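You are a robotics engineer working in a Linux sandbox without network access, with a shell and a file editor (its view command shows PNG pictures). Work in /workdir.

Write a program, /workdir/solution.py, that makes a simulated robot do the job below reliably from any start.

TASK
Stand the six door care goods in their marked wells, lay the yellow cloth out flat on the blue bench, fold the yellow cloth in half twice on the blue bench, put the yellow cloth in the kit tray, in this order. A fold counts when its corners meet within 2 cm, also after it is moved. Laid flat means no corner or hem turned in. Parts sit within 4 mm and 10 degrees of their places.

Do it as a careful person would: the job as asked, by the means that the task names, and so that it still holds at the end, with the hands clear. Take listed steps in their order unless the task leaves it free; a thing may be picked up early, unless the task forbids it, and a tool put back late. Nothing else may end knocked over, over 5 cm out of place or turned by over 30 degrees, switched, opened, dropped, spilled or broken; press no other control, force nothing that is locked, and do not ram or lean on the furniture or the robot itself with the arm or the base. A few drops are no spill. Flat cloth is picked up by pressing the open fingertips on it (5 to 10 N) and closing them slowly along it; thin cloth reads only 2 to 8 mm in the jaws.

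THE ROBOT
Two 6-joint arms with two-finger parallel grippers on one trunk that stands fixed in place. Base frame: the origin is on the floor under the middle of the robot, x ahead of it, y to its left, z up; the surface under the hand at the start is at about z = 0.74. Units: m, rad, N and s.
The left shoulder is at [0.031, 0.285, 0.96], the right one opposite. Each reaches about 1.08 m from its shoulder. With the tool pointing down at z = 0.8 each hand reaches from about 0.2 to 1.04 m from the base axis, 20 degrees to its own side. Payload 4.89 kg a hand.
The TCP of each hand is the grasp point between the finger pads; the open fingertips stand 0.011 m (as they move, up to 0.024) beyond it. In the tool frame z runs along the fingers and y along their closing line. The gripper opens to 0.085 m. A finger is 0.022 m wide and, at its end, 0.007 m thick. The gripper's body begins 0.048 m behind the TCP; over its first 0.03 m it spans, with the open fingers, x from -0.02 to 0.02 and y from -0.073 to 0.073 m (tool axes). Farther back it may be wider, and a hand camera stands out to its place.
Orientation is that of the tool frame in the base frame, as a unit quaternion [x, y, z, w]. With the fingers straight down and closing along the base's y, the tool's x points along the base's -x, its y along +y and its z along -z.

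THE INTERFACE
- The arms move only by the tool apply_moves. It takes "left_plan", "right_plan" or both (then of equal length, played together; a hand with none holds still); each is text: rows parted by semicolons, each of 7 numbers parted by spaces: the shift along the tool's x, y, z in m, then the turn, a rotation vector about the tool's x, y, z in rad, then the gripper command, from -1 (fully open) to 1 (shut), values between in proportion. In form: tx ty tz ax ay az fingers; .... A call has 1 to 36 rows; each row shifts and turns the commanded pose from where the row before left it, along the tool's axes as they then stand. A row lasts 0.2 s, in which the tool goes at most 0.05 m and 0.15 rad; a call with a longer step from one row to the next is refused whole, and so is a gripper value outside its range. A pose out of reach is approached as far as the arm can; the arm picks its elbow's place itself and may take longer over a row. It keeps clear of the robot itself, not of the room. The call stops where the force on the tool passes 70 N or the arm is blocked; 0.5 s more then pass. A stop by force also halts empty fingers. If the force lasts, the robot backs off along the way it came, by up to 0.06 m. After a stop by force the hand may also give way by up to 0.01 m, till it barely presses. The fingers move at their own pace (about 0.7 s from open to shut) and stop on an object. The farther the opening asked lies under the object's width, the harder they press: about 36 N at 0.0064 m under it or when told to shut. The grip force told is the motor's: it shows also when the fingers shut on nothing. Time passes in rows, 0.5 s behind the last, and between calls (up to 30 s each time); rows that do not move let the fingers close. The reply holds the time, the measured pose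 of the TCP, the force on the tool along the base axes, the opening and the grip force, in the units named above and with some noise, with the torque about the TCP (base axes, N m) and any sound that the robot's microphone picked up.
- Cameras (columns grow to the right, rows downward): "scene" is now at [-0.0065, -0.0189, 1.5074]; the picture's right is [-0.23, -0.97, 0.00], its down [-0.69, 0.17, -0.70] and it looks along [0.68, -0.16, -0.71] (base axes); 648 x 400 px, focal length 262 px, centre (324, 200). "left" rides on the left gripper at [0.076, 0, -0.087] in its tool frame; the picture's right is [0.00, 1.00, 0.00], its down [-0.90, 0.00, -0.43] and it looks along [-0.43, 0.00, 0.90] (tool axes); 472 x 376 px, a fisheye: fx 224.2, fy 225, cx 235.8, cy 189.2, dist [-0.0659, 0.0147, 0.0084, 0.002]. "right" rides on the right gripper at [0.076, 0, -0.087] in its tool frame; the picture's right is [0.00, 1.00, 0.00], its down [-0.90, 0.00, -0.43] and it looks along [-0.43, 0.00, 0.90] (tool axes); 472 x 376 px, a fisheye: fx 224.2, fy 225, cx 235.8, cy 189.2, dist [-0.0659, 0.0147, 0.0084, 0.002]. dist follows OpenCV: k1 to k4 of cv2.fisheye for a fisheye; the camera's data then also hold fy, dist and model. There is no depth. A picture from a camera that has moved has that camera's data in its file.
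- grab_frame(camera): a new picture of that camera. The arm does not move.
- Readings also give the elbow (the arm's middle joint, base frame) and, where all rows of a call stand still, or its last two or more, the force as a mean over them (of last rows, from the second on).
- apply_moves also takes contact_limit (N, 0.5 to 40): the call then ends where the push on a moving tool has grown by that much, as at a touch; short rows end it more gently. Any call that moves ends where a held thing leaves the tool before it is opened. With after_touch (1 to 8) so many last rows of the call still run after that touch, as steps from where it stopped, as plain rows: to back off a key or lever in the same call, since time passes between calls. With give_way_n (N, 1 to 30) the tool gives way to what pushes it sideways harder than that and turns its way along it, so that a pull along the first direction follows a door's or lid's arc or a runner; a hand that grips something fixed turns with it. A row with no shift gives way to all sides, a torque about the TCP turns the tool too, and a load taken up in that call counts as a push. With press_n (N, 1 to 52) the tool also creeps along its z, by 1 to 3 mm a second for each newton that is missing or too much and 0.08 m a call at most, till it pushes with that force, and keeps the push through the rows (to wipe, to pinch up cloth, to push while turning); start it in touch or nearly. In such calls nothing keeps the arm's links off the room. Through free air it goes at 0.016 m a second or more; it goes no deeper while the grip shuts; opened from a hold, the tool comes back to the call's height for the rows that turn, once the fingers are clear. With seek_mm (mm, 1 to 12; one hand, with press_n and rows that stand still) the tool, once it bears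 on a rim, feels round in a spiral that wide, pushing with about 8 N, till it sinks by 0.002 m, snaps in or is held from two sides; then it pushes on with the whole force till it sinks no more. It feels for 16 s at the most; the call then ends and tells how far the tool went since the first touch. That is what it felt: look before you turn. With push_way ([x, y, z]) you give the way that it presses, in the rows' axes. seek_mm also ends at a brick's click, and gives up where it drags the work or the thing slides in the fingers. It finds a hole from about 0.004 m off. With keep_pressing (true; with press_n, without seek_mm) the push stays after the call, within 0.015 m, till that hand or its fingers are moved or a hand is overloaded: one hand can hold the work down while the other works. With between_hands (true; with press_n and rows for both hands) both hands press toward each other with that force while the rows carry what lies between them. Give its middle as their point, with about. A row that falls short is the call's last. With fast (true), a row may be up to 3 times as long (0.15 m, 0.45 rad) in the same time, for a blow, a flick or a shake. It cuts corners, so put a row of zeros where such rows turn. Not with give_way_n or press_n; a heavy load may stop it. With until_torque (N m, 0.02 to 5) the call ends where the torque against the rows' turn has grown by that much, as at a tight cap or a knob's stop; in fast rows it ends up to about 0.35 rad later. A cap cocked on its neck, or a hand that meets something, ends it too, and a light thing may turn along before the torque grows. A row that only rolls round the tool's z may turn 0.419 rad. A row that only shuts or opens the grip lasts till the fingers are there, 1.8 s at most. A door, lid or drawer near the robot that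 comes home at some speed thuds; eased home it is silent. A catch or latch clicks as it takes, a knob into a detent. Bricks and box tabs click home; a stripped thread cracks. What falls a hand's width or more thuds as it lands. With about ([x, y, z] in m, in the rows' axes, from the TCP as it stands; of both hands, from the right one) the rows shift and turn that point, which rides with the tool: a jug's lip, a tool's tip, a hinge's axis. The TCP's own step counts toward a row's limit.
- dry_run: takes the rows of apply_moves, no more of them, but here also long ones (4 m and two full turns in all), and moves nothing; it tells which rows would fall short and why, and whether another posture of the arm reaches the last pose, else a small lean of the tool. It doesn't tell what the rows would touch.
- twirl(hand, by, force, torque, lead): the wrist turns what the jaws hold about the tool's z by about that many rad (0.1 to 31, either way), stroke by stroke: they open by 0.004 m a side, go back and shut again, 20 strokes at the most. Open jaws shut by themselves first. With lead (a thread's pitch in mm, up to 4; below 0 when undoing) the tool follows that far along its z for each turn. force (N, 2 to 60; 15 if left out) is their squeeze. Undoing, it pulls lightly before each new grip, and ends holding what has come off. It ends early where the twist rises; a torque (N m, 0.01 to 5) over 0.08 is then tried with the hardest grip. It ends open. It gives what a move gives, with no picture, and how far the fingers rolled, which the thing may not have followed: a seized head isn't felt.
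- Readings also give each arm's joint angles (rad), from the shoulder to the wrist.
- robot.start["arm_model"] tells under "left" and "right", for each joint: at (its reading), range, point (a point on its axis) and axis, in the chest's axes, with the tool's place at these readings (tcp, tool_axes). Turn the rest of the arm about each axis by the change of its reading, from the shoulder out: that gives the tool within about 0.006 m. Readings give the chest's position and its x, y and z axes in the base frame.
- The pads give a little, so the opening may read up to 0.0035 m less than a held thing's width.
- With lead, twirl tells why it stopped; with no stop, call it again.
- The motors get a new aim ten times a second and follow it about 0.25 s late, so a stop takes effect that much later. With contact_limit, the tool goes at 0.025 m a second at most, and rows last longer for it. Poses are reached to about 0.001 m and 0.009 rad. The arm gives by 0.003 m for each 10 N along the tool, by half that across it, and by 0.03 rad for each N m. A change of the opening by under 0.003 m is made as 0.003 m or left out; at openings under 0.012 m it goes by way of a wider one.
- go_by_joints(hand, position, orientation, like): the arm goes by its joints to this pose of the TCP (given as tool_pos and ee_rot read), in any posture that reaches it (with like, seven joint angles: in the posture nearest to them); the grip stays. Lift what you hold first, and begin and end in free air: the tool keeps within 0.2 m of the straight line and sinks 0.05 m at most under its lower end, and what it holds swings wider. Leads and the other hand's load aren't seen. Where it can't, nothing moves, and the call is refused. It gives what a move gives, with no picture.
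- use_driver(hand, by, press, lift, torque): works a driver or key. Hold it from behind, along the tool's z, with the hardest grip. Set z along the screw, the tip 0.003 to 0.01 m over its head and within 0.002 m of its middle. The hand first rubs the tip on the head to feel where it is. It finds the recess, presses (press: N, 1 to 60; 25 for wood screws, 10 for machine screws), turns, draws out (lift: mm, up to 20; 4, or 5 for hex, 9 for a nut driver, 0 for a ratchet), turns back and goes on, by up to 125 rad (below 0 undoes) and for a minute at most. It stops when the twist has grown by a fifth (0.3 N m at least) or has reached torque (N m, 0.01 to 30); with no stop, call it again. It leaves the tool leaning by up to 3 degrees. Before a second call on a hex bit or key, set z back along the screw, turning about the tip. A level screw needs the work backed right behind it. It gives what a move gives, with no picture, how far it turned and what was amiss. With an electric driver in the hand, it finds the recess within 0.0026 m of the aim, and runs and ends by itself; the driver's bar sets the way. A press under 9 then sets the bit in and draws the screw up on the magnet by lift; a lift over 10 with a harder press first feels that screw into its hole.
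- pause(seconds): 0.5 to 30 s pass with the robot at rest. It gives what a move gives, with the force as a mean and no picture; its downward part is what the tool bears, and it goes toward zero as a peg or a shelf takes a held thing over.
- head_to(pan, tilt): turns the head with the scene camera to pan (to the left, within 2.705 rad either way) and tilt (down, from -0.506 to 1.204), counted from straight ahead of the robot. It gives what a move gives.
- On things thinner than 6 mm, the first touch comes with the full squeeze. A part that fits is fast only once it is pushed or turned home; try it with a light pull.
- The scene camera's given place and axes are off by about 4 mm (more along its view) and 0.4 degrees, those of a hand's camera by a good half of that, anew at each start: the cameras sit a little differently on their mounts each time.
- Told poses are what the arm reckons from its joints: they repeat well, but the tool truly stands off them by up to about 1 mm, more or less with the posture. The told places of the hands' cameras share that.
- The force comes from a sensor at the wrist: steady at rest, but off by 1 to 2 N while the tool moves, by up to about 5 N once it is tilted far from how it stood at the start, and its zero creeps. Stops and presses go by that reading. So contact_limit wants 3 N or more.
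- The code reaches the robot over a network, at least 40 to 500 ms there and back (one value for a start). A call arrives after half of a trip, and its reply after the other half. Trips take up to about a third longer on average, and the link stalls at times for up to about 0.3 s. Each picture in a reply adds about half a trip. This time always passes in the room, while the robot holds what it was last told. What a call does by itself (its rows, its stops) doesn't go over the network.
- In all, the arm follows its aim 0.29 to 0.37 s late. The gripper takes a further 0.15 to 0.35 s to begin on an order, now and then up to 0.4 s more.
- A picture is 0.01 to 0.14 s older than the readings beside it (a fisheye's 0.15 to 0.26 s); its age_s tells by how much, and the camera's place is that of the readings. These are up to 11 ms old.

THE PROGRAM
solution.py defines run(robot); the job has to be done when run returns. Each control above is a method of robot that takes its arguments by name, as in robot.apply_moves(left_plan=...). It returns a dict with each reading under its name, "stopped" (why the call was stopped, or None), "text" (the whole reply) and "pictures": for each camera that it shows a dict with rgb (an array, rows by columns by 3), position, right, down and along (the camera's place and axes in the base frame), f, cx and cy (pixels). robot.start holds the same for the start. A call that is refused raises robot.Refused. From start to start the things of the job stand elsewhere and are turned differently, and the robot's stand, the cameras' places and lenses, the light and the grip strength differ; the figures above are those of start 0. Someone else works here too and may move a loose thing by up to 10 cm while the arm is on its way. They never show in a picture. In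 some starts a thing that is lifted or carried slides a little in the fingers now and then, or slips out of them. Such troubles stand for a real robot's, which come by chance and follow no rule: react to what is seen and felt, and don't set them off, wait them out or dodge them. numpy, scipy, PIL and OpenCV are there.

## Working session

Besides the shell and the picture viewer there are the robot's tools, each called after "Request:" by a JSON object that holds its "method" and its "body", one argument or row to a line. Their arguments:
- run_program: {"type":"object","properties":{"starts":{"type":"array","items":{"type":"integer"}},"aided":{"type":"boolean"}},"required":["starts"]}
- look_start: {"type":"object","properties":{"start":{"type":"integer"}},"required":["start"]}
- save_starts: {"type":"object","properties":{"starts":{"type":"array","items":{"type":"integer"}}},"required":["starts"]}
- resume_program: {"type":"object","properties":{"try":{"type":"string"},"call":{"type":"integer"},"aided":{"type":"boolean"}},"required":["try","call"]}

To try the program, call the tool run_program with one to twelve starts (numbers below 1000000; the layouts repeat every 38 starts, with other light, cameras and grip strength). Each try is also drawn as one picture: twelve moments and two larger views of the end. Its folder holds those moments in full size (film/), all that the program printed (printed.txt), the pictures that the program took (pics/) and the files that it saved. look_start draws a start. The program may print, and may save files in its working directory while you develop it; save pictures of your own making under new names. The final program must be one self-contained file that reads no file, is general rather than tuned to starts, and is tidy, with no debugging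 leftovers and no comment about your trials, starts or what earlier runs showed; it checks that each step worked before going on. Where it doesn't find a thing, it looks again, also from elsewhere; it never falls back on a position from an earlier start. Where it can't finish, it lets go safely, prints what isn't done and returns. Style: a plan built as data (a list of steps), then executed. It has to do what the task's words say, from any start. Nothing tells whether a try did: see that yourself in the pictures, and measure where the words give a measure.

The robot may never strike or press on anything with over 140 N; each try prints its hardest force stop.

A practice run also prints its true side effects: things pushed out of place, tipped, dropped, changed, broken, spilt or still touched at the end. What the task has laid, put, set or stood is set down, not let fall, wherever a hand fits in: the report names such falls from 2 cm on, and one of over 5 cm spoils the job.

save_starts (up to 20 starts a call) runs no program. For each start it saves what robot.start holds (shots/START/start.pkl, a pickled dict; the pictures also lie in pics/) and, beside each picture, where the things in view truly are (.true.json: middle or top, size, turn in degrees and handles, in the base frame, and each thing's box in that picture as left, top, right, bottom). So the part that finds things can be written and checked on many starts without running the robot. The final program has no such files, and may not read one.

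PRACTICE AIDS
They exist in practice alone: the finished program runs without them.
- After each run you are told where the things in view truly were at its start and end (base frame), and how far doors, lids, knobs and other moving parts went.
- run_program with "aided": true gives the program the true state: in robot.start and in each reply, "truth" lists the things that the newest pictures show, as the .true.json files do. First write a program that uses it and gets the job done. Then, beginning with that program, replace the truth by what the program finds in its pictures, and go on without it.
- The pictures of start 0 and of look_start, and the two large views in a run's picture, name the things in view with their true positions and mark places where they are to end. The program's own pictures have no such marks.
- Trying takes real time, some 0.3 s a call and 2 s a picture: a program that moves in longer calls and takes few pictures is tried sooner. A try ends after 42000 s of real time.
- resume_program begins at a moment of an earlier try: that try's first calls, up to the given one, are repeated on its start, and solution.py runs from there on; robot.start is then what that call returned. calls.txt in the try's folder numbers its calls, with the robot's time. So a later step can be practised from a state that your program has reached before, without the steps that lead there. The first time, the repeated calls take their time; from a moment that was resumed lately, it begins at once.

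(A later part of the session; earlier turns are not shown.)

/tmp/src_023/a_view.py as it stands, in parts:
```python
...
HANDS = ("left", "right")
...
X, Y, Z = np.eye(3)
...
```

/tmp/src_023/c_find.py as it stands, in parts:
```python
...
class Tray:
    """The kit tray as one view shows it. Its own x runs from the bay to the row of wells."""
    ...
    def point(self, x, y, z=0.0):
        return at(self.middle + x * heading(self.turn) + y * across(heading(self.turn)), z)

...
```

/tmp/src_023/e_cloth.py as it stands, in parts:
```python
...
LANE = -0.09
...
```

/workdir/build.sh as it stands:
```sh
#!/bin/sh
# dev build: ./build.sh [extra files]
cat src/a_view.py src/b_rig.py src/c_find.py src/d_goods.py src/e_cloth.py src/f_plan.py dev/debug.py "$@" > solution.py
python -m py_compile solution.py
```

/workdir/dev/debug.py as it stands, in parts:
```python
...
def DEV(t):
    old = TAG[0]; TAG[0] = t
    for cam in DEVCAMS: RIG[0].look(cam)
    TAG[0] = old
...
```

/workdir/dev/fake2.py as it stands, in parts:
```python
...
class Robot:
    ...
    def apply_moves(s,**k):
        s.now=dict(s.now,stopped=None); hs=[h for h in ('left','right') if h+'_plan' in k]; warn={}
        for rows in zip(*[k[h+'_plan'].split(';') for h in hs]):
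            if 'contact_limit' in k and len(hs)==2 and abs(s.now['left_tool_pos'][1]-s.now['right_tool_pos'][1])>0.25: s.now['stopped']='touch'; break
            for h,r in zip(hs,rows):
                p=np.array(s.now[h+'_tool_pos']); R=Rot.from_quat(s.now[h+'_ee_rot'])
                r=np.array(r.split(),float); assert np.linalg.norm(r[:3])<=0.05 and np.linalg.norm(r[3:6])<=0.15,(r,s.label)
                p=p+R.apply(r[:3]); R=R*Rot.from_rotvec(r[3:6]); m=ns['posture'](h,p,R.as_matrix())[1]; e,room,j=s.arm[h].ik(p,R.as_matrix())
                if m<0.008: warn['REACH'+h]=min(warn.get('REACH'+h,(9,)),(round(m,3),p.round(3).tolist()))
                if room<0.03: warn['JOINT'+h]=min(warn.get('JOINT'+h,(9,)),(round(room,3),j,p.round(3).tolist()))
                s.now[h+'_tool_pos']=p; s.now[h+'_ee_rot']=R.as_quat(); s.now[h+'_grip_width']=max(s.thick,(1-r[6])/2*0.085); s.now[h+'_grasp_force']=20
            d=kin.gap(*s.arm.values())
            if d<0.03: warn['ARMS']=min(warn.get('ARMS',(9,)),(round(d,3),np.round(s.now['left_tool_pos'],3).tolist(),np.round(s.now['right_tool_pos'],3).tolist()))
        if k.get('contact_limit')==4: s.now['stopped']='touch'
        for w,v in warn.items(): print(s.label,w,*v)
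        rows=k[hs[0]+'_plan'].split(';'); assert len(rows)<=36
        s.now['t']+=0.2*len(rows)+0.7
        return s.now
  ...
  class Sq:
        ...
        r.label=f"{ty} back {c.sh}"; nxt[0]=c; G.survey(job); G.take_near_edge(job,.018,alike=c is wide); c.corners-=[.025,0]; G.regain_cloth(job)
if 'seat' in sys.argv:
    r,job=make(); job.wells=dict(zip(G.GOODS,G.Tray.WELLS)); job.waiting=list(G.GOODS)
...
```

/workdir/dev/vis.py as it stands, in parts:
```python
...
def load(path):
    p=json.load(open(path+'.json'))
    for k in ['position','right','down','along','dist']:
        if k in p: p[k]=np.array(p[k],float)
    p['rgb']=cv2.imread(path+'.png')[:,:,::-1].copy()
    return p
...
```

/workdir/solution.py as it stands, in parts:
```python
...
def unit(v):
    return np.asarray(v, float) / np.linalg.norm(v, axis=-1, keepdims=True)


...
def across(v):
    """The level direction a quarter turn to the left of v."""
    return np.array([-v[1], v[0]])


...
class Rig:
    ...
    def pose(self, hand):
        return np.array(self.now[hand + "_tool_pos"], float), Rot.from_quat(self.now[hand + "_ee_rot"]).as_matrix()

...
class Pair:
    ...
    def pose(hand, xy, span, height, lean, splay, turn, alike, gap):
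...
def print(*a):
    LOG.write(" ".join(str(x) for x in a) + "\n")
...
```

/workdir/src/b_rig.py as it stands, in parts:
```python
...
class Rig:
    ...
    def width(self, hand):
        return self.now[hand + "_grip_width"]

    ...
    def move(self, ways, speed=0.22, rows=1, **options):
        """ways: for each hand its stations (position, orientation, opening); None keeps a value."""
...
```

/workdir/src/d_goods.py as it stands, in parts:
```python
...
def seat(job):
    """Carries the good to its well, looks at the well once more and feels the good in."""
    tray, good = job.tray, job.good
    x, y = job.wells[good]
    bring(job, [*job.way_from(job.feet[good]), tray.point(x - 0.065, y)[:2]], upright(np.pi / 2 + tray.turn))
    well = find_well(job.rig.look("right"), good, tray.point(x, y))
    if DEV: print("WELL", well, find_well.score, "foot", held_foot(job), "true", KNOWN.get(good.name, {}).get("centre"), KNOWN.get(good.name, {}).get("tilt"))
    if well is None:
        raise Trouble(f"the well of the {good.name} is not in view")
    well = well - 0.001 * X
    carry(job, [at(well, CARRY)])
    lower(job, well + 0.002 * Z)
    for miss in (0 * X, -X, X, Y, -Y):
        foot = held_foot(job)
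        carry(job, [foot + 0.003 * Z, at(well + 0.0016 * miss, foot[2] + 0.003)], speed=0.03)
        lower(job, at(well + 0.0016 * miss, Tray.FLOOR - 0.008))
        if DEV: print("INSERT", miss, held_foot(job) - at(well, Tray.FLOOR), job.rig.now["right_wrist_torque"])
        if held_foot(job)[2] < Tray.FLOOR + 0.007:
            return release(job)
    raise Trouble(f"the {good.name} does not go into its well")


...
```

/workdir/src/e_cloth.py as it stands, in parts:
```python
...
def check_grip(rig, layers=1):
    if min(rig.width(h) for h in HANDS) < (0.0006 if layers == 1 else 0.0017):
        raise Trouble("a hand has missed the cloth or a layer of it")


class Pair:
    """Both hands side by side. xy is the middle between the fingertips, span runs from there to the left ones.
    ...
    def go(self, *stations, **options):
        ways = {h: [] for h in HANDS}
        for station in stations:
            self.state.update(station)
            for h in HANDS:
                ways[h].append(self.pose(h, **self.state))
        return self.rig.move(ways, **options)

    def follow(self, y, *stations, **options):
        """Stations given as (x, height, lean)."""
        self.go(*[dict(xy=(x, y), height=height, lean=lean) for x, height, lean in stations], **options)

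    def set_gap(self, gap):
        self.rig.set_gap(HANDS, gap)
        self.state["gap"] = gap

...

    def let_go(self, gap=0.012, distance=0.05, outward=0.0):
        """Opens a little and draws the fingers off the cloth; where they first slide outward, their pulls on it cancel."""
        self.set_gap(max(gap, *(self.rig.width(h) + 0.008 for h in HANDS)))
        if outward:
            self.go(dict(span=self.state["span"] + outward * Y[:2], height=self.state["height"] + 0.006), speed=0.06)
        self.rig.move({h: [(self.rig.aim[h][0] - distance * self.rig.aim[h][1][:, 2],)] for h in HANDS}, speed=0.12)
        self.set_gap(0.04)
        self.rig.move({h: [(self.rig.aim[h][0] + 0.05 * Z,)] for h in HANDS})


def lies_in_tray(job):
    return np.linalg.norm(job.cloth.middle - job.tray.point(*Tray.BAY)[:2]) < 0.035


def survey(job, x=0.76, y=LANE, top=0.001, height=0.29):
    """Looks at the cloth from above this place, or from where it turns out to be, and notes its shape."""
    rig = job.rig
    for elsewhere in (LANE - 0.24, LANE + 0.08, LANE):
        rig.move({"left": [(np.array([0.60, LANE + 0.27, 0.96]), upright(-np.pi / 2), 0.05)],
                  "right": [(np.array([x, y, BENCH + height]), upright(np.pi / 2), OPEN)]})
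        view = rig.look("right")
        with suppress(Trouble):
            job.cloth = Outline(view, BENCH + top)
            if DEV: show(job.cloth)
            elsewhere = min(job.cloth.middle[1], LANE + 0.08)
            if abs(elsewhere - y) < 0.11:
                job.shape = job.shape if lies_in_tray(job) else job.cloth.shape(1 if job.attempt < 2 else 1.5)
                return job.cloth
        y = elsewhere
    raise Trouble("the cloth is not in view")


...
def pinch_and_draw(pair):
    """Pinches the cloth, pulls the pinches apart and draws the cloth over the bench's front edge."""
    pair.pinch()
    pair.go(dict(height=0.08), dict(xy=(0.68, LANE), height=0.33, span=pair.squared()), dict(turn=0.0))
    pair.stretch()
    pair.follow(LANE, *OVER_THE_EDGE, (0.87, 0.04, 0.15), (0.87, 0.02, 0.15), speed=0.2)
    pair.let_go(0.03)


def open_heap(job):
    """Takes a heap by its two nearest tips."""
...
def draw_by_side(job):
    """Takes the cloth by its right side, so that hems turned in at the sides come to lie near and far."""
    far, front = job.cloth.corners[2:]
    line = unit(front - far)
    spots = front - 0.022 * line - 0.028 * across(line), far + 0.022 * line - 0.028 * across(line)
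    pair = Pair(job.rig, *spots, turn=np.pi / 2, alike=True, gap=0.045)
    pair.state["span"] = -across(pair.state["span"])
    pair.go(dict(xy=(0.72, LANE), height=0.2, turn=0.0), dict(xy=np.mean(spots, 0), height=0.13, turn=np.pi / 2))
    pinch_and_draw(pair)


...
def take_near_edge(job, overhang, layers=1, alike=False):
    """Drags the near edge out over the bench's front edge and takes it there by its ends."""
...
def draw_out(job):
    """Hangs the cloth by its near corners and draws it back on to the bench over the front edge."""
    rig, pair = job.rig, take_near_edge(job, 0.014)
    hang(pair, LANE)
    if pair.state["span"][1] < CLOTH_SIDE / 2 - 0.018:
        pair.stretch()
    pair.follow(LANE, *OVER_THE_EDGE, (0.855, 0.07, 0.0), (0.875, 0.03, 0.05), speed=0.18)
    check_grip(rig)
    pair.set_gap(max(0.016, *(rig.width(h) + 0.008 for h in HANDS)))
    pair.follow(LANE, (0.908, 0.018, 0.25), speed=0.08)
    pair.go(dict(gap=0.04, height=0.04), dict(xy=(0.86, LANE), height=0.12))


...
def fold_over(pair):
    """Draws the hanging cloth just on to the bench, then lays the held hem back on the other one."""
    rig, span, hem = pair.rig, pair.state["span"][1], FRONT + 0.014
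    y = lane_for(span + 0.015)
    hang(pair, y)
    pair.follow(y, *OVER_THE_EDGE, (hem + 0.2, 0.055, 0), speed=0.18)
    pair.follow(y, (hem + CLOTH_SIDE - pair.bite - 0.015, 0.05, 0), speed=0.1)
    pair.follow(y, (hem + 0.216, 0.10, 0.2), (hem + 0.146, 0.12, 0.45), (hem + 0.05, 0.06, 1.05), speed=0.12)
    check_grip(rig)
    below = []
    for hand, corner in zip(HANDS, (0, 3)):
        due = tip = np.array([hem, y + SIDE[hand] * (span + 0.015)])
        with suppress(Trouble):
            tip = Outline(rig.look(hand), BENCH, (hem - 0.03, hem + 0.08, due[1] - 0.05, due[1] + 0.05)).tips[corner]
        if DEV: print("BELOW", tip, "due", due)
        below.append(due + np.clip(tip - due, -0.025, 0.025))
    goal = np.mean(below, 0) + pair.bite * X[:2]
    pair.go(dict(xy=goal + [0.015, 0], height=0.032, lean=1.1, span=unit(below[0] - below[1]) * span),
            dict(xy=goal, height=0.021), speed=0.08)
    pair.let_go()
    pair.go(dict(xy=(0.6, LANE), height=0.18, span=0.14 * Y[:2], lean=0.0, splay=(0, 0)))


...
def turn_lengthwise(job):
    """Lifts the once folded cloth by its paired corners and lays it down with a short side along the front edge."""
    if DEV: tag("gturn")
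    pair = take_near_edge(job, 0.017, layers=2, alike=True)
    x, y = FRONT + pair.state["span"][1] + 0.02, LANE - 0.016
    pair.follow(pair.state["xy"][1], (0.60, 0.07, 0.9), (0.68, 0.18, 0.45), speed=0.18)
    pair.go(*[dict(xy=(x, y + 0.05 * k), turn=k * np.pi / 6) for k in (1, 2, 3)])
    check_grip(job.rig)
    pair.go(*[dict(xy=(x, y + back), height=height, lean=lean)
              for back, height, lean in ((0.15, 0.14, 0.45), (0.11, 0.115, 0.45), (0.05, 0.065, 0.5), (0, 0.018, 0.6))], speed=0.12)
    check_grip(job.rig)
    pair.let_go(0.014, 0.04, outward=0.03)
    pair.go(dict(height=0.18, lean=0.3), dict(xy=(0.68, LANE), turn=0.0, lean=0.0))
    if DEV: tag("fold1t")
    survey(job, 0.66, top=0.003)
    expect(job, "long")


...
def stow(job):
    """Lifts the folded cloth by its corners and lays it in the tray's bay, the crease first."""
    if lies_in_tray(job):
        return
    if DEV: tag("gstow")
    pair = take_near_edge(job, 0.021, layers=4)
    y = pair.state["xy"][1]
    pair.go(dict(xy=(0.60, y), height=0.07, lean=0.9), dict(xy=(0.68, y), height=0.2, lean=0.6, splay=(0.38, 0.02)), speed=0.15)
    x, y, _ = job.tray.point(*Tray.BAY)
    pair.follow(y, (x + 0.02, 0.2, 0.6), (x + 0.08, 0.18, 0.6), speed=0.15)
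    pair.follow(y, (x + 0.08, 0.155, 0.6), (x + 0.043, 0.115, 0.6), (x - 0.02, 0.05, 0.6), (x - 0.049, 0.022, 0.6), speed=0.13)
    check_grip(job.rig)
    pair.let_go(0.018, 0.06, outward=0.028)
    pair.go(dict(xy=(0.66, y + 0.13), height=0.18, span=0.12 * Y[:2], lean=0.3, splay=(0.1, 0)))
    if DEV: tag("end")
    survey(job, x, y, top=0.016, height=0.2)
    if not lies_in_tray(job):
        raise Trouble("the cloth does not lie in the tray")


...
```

View /workdir/runs/024_start0/film.png

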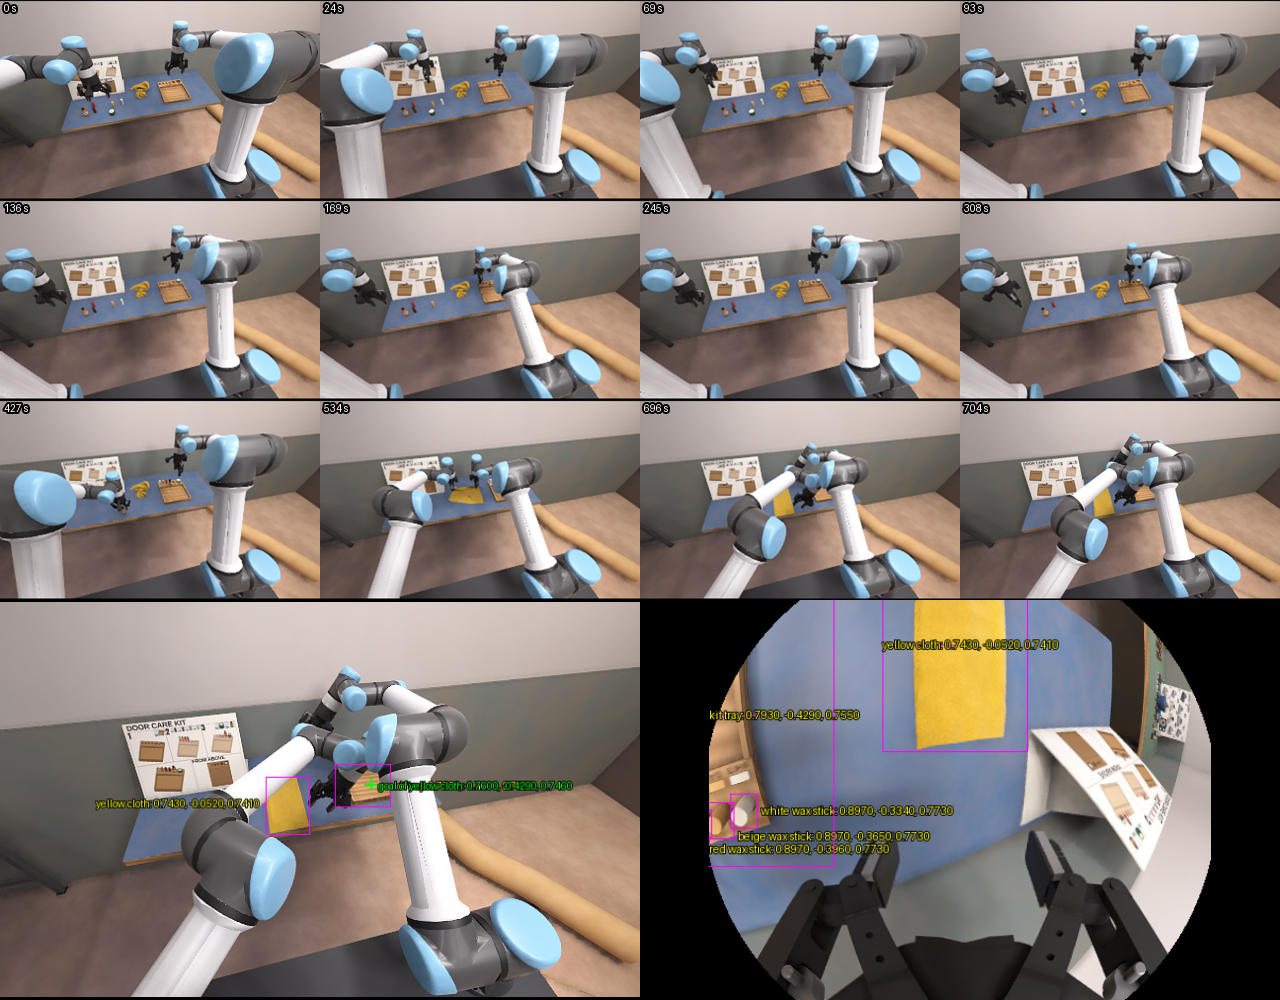

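```bash
cd /workdir && cat dev/rep.py; python dev/rep.py 020 | cut -c1-260; for d in runs/024_start*; do echo $d $(grep "truly\|^CLOTH" $d/log.txt | tail -1 | cut -c1-150); done
```

```text
import sys,glob,re,numpy as np
# rep.py RUN : corner gaps per stage
for d in sorted(glob.glob(f'/workdir/runs/{sys.argv[1]}_start*'),key=lambda d:int(d.split('start')[-1])):
    out=[]
    for l in open(d+'/log.txt'):
        if l.startswith('VARIANT'): out.append(l.strip()[8:])
        m=re.match(r'CLOTH (\S+) (\[\[.*\]\]) (\S+) (\S+)',l)
        if m:
            t=m[1]; K=np.array(eval(m[2])); D=lambda i,j:np.linalg.norm(K[i]-K[j])*1000
            if t.startswith('fold1'):
                a=min([(D(0,3),D(1,2)),(D(0,1),D(3,2))],key=max); out.append(f"{t}:{a[0]:.0f},{a[1]:.0f}")
            elif t.startswith('fold2') or t.startswith('end'):
                out.append(f"{t}:{max(D(i,j) for i in range(4) for j in range(4)):.0f}/{max(np.linalg.norm(K[i,:2]-K[j,:2])*1000 for i in range(4) for j in range(4)):.0f}")
            elif t!='heap': out.append(f"{t}:{m[4]}")
        if l.startswith(('TROUBLE','FAILED','Traceback')): out.append('<'+l.strip()[:110]+'>')
    print(d.split('start')[-1],' '.join(out))
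1 g0:0.24 r1:0.72 gdrag:0.75 gbit:0.75 <TROUBLE a hand has missed the cloth or a layer of it> r2:0.75 gdrag:0.75 gbit:0.75 <TROUBLE a hand has missed the cloth or a layer of it> r3:0.75 gdrag:0.75 gbit:0.75 <TROUBLE a hand has missed the cloth or a layer of it
2 g0:0.32 r1:0.38 g1:0.38 r2:0.53 gdrag:0.56 gbit:0.56 r3:0.99 gdrag:0.97 gbit:0.98 gf1:0.51 gf1:0.51 fold1:4,8 gdrag:0.46 gbit:0.48 fold1t:3,30 gdrag:0.5 gbit:0.49 gf2:0.24 gf2:0.24 fold2:11/11 gdrag:0.25 gbit:0.25 end:13/9
3 g0:0.3 r1:0.66 gdrag:0.61 gbit:0.62 r2:0.97 gdrag:0.96 gbit:0.96 r3:1.0 gdrag:0.98 gbit:0.99 gf1:0.52 gf1:0.52 fold1:1,3 gdrag:0.49 gbit:0.49 <TROUBLE a hand has missed the cloth or a layer of it> fold1:4,10 gdrag:0.42 gbit:0.41 <TROUBLE a hand has missed th
6 g0:0.3 r1:0.67 gdrag:0.68 gbit:0.68 r2:0.99 gdrag:0.97 gbit:0.98 gf1:0.52 gf1:0.52 fold1:4,9 gdrag:0.49 gbit:0.5 fold1t:1,10 gdrag:0.51 gbit:0.5 gf2:0.28 gf2:0.28 fold2:9/9 gdrag:0.27 gbit:0.26 end:7/7
7 g0:0.33 r1:0.64 gdrag:0.76 gbit:0.76 r2:0.99 gdrag:0.98 gbit:0.98 gf1:0.53 gf1:0.53 fold1:2,5 gdrag:0.5 gbit:0.5 fold1t:159,8 gdrag:0.48 gbit:0.48 gf2:0.35 gf2:0.35 fold2:175/175 gdrag:0.33 gbit:0.33 end:160/160
9 g0:0.27 r1:0.5 gdrag:0.55 gbit:0.55 <TROUBLE a hand has missed the cloth or a layer of it> r2:0.55 gdrag:0.55 gbit:0.55 r3:0.99 gdrag:0.99 gbit:0.99 gf1:0.52 gf1:0.52 fold1:2,9 gdrag:0.48 gbit:0.49 fold1t:2,9 gdrag:0.5 gbit:0.5 gf2:0.27 gf2:0.27 fold2:8/7 gd
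11 g0:0.31 r1:0.63 gdrag:0.65 gbit:0.66 r2:0.98 gdrag:0.99 gbit:0.99 gf1:0.52 gf1:0.52 fold1:2,4 gdrag:0.5 gbit:0.52 fold1t:4,6 gdrag:0.52 gbit:0.52 gf2:0.27 gf2:0.27 fold2:10/9 gdrag:0.27 gbit:0.26 end:10/9
13 g0:0.26 r1:0.56 gdrag:0.53 gbit:0.56 r2:1.0 gdrag:0.98 gbit:0.98 gf1:0.51 gf1:0.52 fold1:5,4 gdrag:0.5 gbit:0.51 fold1t:2,6 gdrag:0.5 gbit:0.5 gf2:0.27 gf2:0.27 fold2:9/9 gdrag:0.27 gbit:0.26 end:19/19
14 g0:0.25 r1:0.52 gdrag:0.49 gbit:0.51 r2:1.0 gdrag:0.98 gbit:0.98 gf1:0.52 gf1:0.52 fold1:1,2 gdrag:0.5 gbit:0.52 fold1t:1,5 gdrag:0.5 gbit:0.51 gf2:0.27 gf2:0.27 fold2:4/3 gdrag:0.27 gbit:0.27 end:11/9
16 g0:0.28 r1:0.45 gdrag:0.47 gbit:0.48 r2:0.99 gdrag:0.98 gbit:0.98 r3:1.0 gdrag:0.97 gbit:0.99 gf1:0.5 gf1:0.5 fold1:5,3 gdrag:0.46 gbit:0.47 <TROUBLE a hand has missed the cloth or a layer of it> fold1:17,4 gdrag:0.38 gbit:0.37 <TROUBLE a hand has missed th
21 g0:0.32 r1:0.78 gdrag:0.86 gbit:0.86 r2:0.99 gdrag:0.99 gbit:0.99 gf1:0.52 gf1:0.52 fold1:6,11 gdrag:0.5 gbit:0.51 fold1t:3,12 gdrag:0.5 gbit:0.5 gf2:0.27 gf2:0.27 fold2:14/14 gdrag:0.27 gbit:0.26 end:25/25
27 g0:0.3 r1:0.5 gdrag:0.51 gbit:0.51 r2:0.98 gdrag:0.98 gbit:0.97 gf1:0.51 gf1:0.51 fold1:4,6 gdrag:0.49 gbit:0.52 fold1t:2,8 gdrag:0.51 gbit:0.51 gf2:0.27 gf2:0.27 fold2:8/8 gdrag:0.27 gbit:0.26 end:4/4
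runs/024_start0 CLOTH final [[0.599, -0.122, 0.742], [0.888, -0.123, 0.742], [0.893, -0.123, 0.741], [0.596, -0.123, 0.741]] 0.748 0.5
runs/024_start1 CLOTH final [[0.595, -0.128, 0.741], [0.591, -0.116, 0.747], [0.885, -0.123, 0.743], [0.889, -0.128, 0.741]] 0.755 0.52
runs/024_start16 CLOTH final [[0.595, -0.128, 0.741], [0.592, -0.121, 0.743], [0.885, -0.125, 0.742], [0.89, -0.128, 0.741]] 0.753 0.53
runs/024_start17 CLOTH final [[0.594, -0.12, 0.741], [0.885, -0.125, 0.743], [0.892, -0.129, 0.741], [0.596, -0.122, 0.741]] 0.749 0.51
runs/024_start18 CLOTH final [[0.595, -0.129, 0.741], [0.595, -0.119, 0.743], [0.888, -0.125, 0.742], [0.891, -0.128, 0.741]] 0.753 0.51
runs/024_start21 CLOTH final [[0.597, -0.128, 0.741], [0.888, -0.126, 0.742], [0.893, -0.127, 0.741], [0.598, -0.127, 0.741]] 0.748 0.52
runs/024_start23 CLOTH final [[0.598, -0.124, 0.742], [0.887, -0.121, 0.742], [0.894, -0.126, 0.741], [0.598, -0.129, 0.741]] 0.752 0.52
runs/024_start28 CLOTH final [[0.597, -0.128, 0.742], [0.887, -0.127, 0.742], [0.891, -0.129, 0.741], [0.595, -0.128, 0.741]] 0.746 0.52
runs/024_start3 CLOTH final [[0.6, -0.122, 0.742], [0.888, -0.118, 0.742], [0.893, -0.126, 0.741], [0.598, -0.126, 0.741]] 0.752 0.52
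runs/024_start33 CLOTH final [[0.595, -0.13, 0.741], [0.888, -0.13, 0.741], [0.887, -0.13, 0.742], [0.595, -0.126, 0.742]] 0.75 0.51
runs/024_start5 CLOTH final [[0.598, -0.123, 0.742], [0.886, -0.123, 0.744], [0.893, -0.128, 0.741], [0.595, -0.13, 0.741]] 0.753 0.52
runs/024_start7 CLOTH final [[0.693, -0.396, 0.757], [0.678, -0.391, 0.747], [0.682, -0.39, 0.748], [0.69, -0.398, 0.753]] 0.763 0.26
```

```bash
cd /workdir && python - <<'E'
s=open('src/e_cloth.py').read()
a=s.index("    def let_go(self"); b=s.index("def lies_in_tray")
s=s[:a]+'''    def loosen(self, gap):
        self.set_gap(max(gap, *(self.rig.width(h) + 0.008 for h in HANDS)))

    def slide_off(self, gap, outward):
        """Opens a little and slides the hands apart, off the cloth, so that their pulls on it cancel."""
        self.loosen(gap)
        self.go(dict(span=self.state["span"] + outward * Y[:2], height=self.state["height"] + 0.007), speed=0.06)

    def withdraw(self):
        """Draws the fingers back along their length, then up."""
        self.rig.move({h: [(self.rig.aim[h][0] - 0.05 * self.rig.aim[h][1][:, 2],)] for h in HANDS}, speed=0.12)
        self.set_gap(0.04)
        self.rig.move({h: [(self.rig.aim[h][0] + 0.05 * Z,)] for h in HANDS})


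'''+s[b:]
s=s.replace("    pair.let_go(0.03)\n\n\ndef open_heap","    pair.loosen(0.03)\n    pair.withdraw()\n\n\ndef open_heap")
s=s.replace("    pair.set_gap(max(0.016, *(rig.width(h) + 0.008 for h in HANDS)))\n","    pair.loosen(0.016)\n")
s=s.replace('''    rig, pair = job.rig, take_near_edge(job, 0.014)''','''    pair = take_near_edge(job, 0.014)''').replace("    check_grip(rig)\n    pair.loosen(0.016)","    check_grip(job.rig)\n    pair.loosen(0.016)")
s=s.replace("    pair.let_go()\n","    pair.loosen(0.012)\n    pair.withdraw()\n")
s=s.replace('''    pair.let_go(0.014, 0.04, outward=0.03)
    pair.go(dict(height=0.18, lean=0.3), dict(xy=(0.68, LANE), turn=0.0, lean=0.0))
''','''    pair.slide_off(0.014, 0.03)
    pair.go(dict(xy=(x, y - 0.012), height=0.045, lean=0.3), speed=0.08)
    pair.go(dict(xy=(x, y + 0.03), height=0.18, gap=0.04), dict(xy=(0.68, LANE), turn=0.0, lean=0.0))
''')
s=s.replace('''    y = pair.state["xy"][1]
    pair.go(dict(xy=(0.60, y), height=0.07, lean=0.9), dict(xy=(0.68, y), height=0.2, lean=0.6, splay=(0.38, 0.02)), speed=0.15)
    x, y, _ = job.tray.point(*Tray.BAY)
    pair.follow(y, (x + 0.02, 0.2, 0.6), (x + 0.08, 0.18, 0.6), speed=0.15)
    pair.follow(y, (x + 0.08, 0.155, 0.6), (x + 0.043, 0.115, 0.6), (x - 0.02, 0.05, 0.6), (x - 0.049, 0.022, 0.6), speed=0.13)
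    check_grip(job.rig)
    pair.let_go(0.018, 0.06, outward=0.028)
''','''    pair.follow(pair.state["xy"][1], (0.60, 0.07, 0.9), (0.68, 0.2, 0.8), speed=0.15)
    x, y, _ = job.tray.point(*Tray.BAY)
    pair.follow(y, (x + 0.02, 0.2, 0.8), (x + 0.1, 0.18, 0.8), speed=0.15)
    check_grip(job.rig)
    pair.follow(y, (x + 0.1, 0.15, 0.8), (x + 0.06, 0.115, 0.7), (x - 0.005, 0.06, 0.6), (x - 0.055, 0.022, 0.6), speed=0.12)
    pair.slide_off(0.016, 0.027)
    if DEV: DEV("gslid")
    pair.withdraw()
''')
s=s.replace('''        pair.let_go(0.03)
    cloth = survey''','''        with suppress(Trouble):
            pair.loosen(0.03)
            pair.withdraw()
    cloth = survey''')
s=s.replace("pair = Pair(job.rig, *spots, turn=np.pi / 2, alike=True, gap=0.045)","pair = Pair(job.rig, *spots, splay=(0.15, 0.15), turn=np.pi / 2, alike=True, gap=0.045)")
open('src/e_cloth.py','w').write(s)
s=open('src/d_goods.py').read()
s=s.replace("well = well - 0.001 * X","well = well + [-0.0004, 0.0007, 0]")
open('src/d_goods.py','w').write(s)
s=open('dev/fake2.py').read()
s=s.replace("if d<0.03: warn","if d<0.045: warn").replace("if m<0.008","if m<0.012")
s=s.replace("if 'seat' in sys.argv:","""  for x0,x1,ya,yb in ((.605,.9,-.24,-.2),(.605,.9,-.2,-.24),(.61,.9,-.2,-.2),(.6,.89,-.25,-.25),(.62,.91,-.17,-.17)):
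        r.label=f"side {x0} {ya} {yb}"; c=Sq(x0,x1,ya,0.04,'loose'); c.corners[2,1]=yb; nxt[0]=c; G.survey(job); G.draw_by_side(job)
if 'seat' in sys.argv:""")
open('dev/fake2.py','w').write(s)
E
grep -n let_go src/e_cloth.py; ./build.sh && OMP_NUM_THREADS=1 python dev/fake2.py cloth 2>&1 | cut -c1-170
```

```text
-0.33 draw_out 30
-0.33 first_fold 42
-0.33 turn_lengthwise ARMS 0.035 [0.58, -0.119, 0.785] [0.902, -0.119, 0.785]
-0.33 turn_lengthwise ARMS 0.038 [0.58, -0.121, 0.792] [0.902, -0.121, 0.792]
-0.33 turn_lengthwise ARMS 0.038 [0.58, -0.104, 0.874] [0.902, -0.104, 0.874]
-0.33 turn_lengthwise 46
-0.33 second_fold 42
-0.33 stow REACHleft 0.009 [0.848, -0.265, 0.936]
-0.33 stow REACHleft 0.011 [0.848, -0.265, 0.906]
-0.33 stow 38
-0.23 draw_out 30
-0.23 first_fold 42
-0.23 turn_lengthwise ARMS 0.035 [0.58, -0.119, 0.785] [0.902, -0.119, 0.785]
-0.23 turn_lengthwise ARMS 0.038 [0.58, -0.121, 0.792] [0.902, -0.121, 0.792]
-0.23 turn_lengthwise ARMS 0.038 [0.58, -0.104, 0.874] [0.902, -0.104, 0.874]
-0.23 turn_lengthwise 46
-0.23 second_fold 42
-0.23 stow 37
side 0.605 -0.24 -0.2 ARMS 0.004 [0.62, -0.21, 0.891] [0.878, -0.175, 0.891]
side 0.605 -0.24 -0.2 ARMS 0.016 [0.62, -0.21, 0.851] [0.878, -0.175, 0.851]
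side 0.605 -0.24 -0.2 ARMS 0.017 [0.619, -0.21, 0.844] [0.878, -0.175, 0.844]
side 0.605 -0.24 -0.2 REACHright -0.021 [0.809, -0.09, 1.094]
side 0.605 -0.24 -0.2 JOINTright -0.119 3 [0.809, -0.09, 1.094]
side 0.605 -0.2 -0.24 REACHright -0.021 [0.809, -0.09, 1.094]
side 0.605 -0.2 -0.24 ARMS 0.023 [0.562, -0.102, 1.058] [0.82, -0.107, 1.058]
side 0.61 -0.2 -0.2 REACHright 0.012 [0.881, -0.172, 0.891]
side 0.61 -0.2 -0.2 ARMS 0.034 [0.629, -0.172, 0.891] [0.881, -0.172, 0.891]
side 0.61 -0.2 -0.2 ARMS 0.042 [0.629, -0.172, 0.851] [0.881, -0.172, 0.851]
side 0.61 -0.2 -0.2 ARMS 0.04 [0.555, -0.09, 1.094] [0.805, -0.09, 1.094]
side 0.61 -0.2 -0.2 REACHright -0.018 [0.805, -0.09, 1.094]
side 0.6 -0.25 -0.25 ARMS 0.031 [0.619, -0.222, 0.891] [0.871, -0.222, 0.891]
side 0.6 -0.25 -0.25 ARMS 0.017 [0.564, -0.109, 1.058] [0.815, -0.109, 1.058]
side 0.6 -0.25 -0.25 REACHright -0.018 [0.805, -0.09, 1.094]
side 0.6 -0.25 -0.25 JOINTright 0.019 3 [0.795, -0.1, 1.094]
side 0.62 -0.17 -0.17 REACHright 0.01 [0.878, -0.148, 0.896]
side 0.62 -0.17 -0.17 REACHright -0.006 [0.891, -0.142, 0.891]
side 0.62 -0.17 -0.17 JOINTright -0.024 3 [0.891, -0.142, 0.891]
side 0.62 -0.17 -0.17 ARMS 0.029 [0.639, -0.142, 0.891] [0.891, -0.142, 0.891]
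side 0.62 -0.17 -0.17 REACHright 0.002 [0.891, -0.142, 0.851]
side 0.62 -0.17 -0.17 ARMS 0.041 [0.639, -0.142, 0.851] [0.891, -0.142, 0.851]
side 0.62 -0.17 -0.17 REACHright 0.012 [0.891, -0.142, 0.771]
side 0.62 -0.17 -0.17 REACHright 0.012 [0.891, -0.142, 0.771]
side 0.62 -0.17 -0.17 REACHright -0.018 [0.805, -0.09, 1.094]
side 0.62 -0.17 -0.17 ARMS 0.02 [0.579, -0.105, 1.022] [0.83, -0.105, 1.022]
side 0.62 -0.17 -0.17 JOINTright -1.353 3 [0.68, -0.215, 1.094]
side 0.62 -0.17 -0.17 JOINTright -1.874 3 [0.565, -0.209, 0.964]
side 0.62 -0.17 -0.17 JOINTright -1.166 3 [0.866, -0.209, 0.784]
side 0.62 -0.17 -0.17 JOINTright -1.175 3 [0.859, -0.209, 0.833]
side 0.62 -0.17 -0.17 JOINTright -1.175 3 [0.859, -0.209, 0.833]
side 0.62 -0.17 -0.17 JOINTright -1.157 3 [0.859, -0.209, 0.858]
```

```bash
cd /workdir && cat > /tmp/g3.py <<'E'
import sys,pickle,numpy as np,os,re,itertools
sys.path.insert(0,'/workdir/dev'); import kin
os.makedirs('/tmp/fk',exist_ok=True); os.chdir('/tmp/fk')
ns={}; exec(open('/workdir/solution.py').read(),ns); across=ns['across']; unit=ns['unit']
np.set_printoptions(precision=3,suppress=True,linewidth=200)
start=pickle.load(open('/workdir/shots/5/start.pkl','rb'))
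arms={h:kin.Arm(start,h) for h in ('left','right')}; Q={}
def ev(**st):
    m=9
    for h,a in arms.items():
        p,R,_=ns['Pair'].pose(h,**st)
        if h not in Q:
            a.ik(a.tcp,a.R0); att0=ns['attitude'](a.R0); att=ns['attitude'](R)
            for s in np.linspace(0,1,20): a.ik(a.tcp+(p-a.tcp)*s,ns['orientation'](*att0+(att-att0)*s))
            Q[h]=a.q.copy()
        a.q=Q[h].copy(); a.ik(p,R); a.ik(p,R); m=min(m,ns['posture'](h,p,R)[1])
    return kin.gap(*arms.values()),m
cl=((.605,.9,-.24,-.2),(.605,.9,-.2,-.24),(.61,.9,-.2,-.2),(.6,.89,-.25,-.25),(.62,.91,-.17,-.17),(.6,.89,-.21,-.21))
for sl,sr in itertools.product((-.1,0,.08,.15),(0,.08,.15,.22)):
    row=[]
    for x0,x1,ya,yb in cl:
        far,front=np.array([x1,yb]),np.array([x0,ya]); line=unit(front-far)
        sp=front-.022*line-.028*across(line),far+.022*line-.028*across(line)
        r=np.array([ev(xy=np.mean(sp,0),span=-across((sp[0]-sp[1])/2),height=hh,lean=0,splay=(sl,sr),turn=np.pi/2,alike=True,gap=.045) for hh in (0,.06)]).min(0)
        row.append("%3.0f/%3.0f"%tuple(r*1000))
    print(sl,sr,'  '.join(row))
E
OMP_NUM_THREADS=1 python /tmp/g3.py; grep -h -A1 "^CLOTH r" runs/024_start1/log.txt runs/024_start16/log.txt runs/024_start18/log.txt | grep OUTL | cut -c1-220
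```

```text
-0.1 0  27/ 60   33/ 71   22/ 65   20/ 48   23/ 47   21/ 77
-0.1 0.08  47/ 47   53/ 51   42/ 44   40/ 48   43/ 25   41/ 56
-0.1 0.15  49/ 28   71/ 32   60/ 25   59/ 47   61/  6   60/ 37
-0.1 0.22  36/  8   67/ 14   57/  6   56/ 28   65/-13   60/ 18
0 0  50/ 70   59/ 71   48/ 65   47/ 67   49/ 47   48/ 78
0 0.08  51/ 47   80/ 51   69/ 44   68/ 66   70/ 25   69/ 56
0 0.15  43/ 28   77/ 32   64/ 25   66/ 47   62/  6   69/ 37
0 0.22  17/  8   57/ 14   42/  6   43/ 28   52/-13   47/ 18
0.08 0  53/ 70   80/ 71   69/ 65   67/ 81   70/ 47   68/ 78
0.08 0.08  50/ 47   92/ 51   78/ 44   75/ 66   74/ 25   84/ 56
0.08 0.15  33/ 28   72/ 32   56/ 25   60/ 47   52/  6   63/ 37
0.08 0.22   4/  8   50/ 14   32/  6   36/ 28   42/-13   39/ 18
0.15 0  53/ 70   97/ 71   86/ 65   78/ 88   87/ 47   86/ 78
0.15 0.08  53/ 47   89/ 51   74/ 44   78/ 66   68/ 25   81/ 56
0.15 0.15  27/ 28   68/ 32   50/ 25   57/ 47   44/  6   58/ 37
0.15 0.22  -6/  8   44/ 14   23/  6   30/ 28   32/-13   32/ 18
OUTLINE area 0.588 len [0.213  0.174  0.2578 0.253 ] blunt [0.0069 0.0129 0.0025 0.0252] waves [0.0286 0.0483 0.0051 0.0127] corners [[0.707, 0.047], [0.91, -0.015], [0.899, -0.188], [0.641, -0.197]]
OUTLINE area 0.881 len [0.2939 0.2434 0.2925 0.2641] blunt [0.0049 0.0028 0.0019 0.0051] waves [0.001  0.003  0.004  0.0019] corners [[0.599, 0.035], [0.893, 0.035], [0.893, -0.208], [0.601, -0.229]]
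OUTLINE area 0.7 len [0.2068 0.2904 0.2001 0.2937] blunt [0.0083 0.0003 0.0075 0.0042] waves [0.0115 0.0064 0.0007 0.0022] corners [[0.677, 0.038], [0.884, 0.052], [0.895, -0.238], [0.696, -0.255]]
OUTLINE area 1.018 len [0.2906 0.2945 0.2979 0.2918] blunt [0.0017 0.0028 0.0037 0.0051] waves [0.0016 0.002  0.0012 0.0029] corners [[0.612, 0.063], [0.903, 0.059], [0.898, -0.235], [0.6, -0.228]]
OUTLINE area 0.537 len [0.2059 0.1703 0.2227 0.2555] blunt [0.0093 0.0128 0.0181 0.028 ] waves [0.0022 0.0807 0.0286 0.0151] corners [[0.699, 0.034], [0.902, 0.0], [0.886, -0.169], [0.669, -0.22]]
OUTLINE area 0.887 len [0.2976 0.2367 0.2883 0.275 ] blunt [0.0084 0.0038 0.0031 0.0085] waves [0.0017 0.0035 0.012  0.1447] corners [[0.603, 0.039], [0.9, 0.033], [0.892, -0.204], [0.606, -0.236]]
OUTLINE area 0.74 len [0.2207 0.2945 0.2035 0.2924] blunt [0.0052 0.0017 0.0016 0.0041] waves [0.1362 0.0022 0.0013 0.0014] corners [[0.675, 0.022], [0.893, 0.052], [0.908, -0.242], [0.707, -0.268]]
OUTLINE area 1.026 len [0.2953 0.2946 0.2966 0.2933] blunt [0.006  0.0029 0.0015 0.0065] waves [0.0024 0.002  0.0013 0.0026] corners [[0.616, 0.069], [0.911, 0.058], [0.901, -0.236], [0.604, -0.224]]
OUTLINE area 0.564 len [0.2246 0.1602 0.2483 0.2537] blunt [0.0132 0.009  0.0011 0.0216] waves [0.0091 0.0053 0.0093 0.012 ] corners [[0.663, 0.01], [0.887, -0.002], [0.917, -0.159], [0.684, -0.243]]
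OUTLINE area 0.889 len [0.2984 0.2372 0.2879 0.2754] blunt [0.0083 0.0015 0.0031 0.009 ] waves [0.001  0.0031 0.0121 0.1445] corners [[0.601, 0.032], [0.899, 0.033], [0.899, -0.204], [0.614, -0.244]]
OUTLINE area 0.787 len [0.2459 0.2972 0.205  0.2933] blunt [0.003  0.0034 0.0005 0.0025] waves [0.1405 0.0059 0.0019 0.0011] corners [[0.675, 0.036], [0.92, 0.054], [0.898, -0.243], [0.693, -0.257]]
OUTLINE area 1.029 len [0.295  0.2969 0.2975 0.2922] blunt [0.0033 0.0035 0.0009 0.0044] waves [0.0023 0.0028 0.001  0.0025] corners [[0.604, 0.052], [0.899, 0.057], [0.9, -0.24], [0.603, -0.24]]
```

```bash
cd /workdir && sed -i 's/splay=(0.15, 0.15), turn=np.pi \/ 2/splay=(0.15, 0.0), turn=np.pi \/ 2/; s/dict(xy=(x, y - 0.012), height=0.045, lean=0.3)/dict(xy=(x, y - 0.012), height=0.045, lean=0.2)/; s/dict(xy=(x, y + 0.03), height=0.18, gap=0.04)/dict(xy=(x, y + 0.04), height=0.18, gap=0.04)/' src/e_cloth.py && ./build.sh && OMP_NUM_THREADS=1 python dev/fake2.py cloth 2>&1 | cut -c1-170 | grep -v '^-0.23'
```

```text
-0.33 draw_out 30
-0.33 first_fold 42
-0.33 turn_lengthwise ARMS 0.035 [0.58, -0.119, 0.785] [0.902, -0.119, 0.785]
-0.33 turn_lengthwise ARMS 0.04 [0.58, -0.121, 0.792] [0.902, -0.121, 0.792]
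-0.33 turn_lengthwise REACHright 0.003 [0.902, -0.07, 0.941]
-0.33 turn_lengthwise 46
-0.33 second_fold 42
-0.33 stow REACHleft 0.009 [0.848, -0.265, 0.936]
-0.33 stow REACHleft 0.011 [0.848, -0.265, 0.906]
-0.33 stow 38
side 0.605 -0.24 -0.2 ARMS 0.041 [0.645, -0.133, 0.912] [0.832, -0.188, 0.912]
```

```bash
cd /workdir && sed -i 's/dict(xy=(x, y + 0.04), height=0.18, gap=0.04), dict(xy=(0.68, LANE), turn=0.0, lean=0.0)/dict(xy=(x, y + 0.02), height=0.14, gap=0.04, span=0.145 * Y[:2]), dict(xy=(0.68, LANE), height=0.18, turn=0.0, lean=0.0)/' src/e_cloth.py && ./build.sh && OMP_NUM_THREADS=1 python dev/fake2.py cloth 2>&1 | cut -c1-170 | grep -v '^-0.23'
```

```text
-0.33 draw_out 30
-0.33 first_fold 42
-0.33 turn_lengthwise ARMS 0.035 [0.58, -0.119, 0.785] [0.902, -0.119, 0.785]
-0.33 turn_lengthwise ARMS 0.04 [0.58, -0.121, 0.792] [0.902, -0.121, 0.792]
-0.33 turn_lengthwise 46
-0.33 second_fold 42
-0.33 stow REACHleft 0.009 [0.848, -0.265, 0.936]
-0.33 stow REACHleft 0.011 [0.848, -0.265, 0.906]
-0.33 stow 38
side 0.605 -0.24 -0.2 ARMS 0.041 [0.645, -0.133, 0.912] [0.832, -0.188, 0.912]
```

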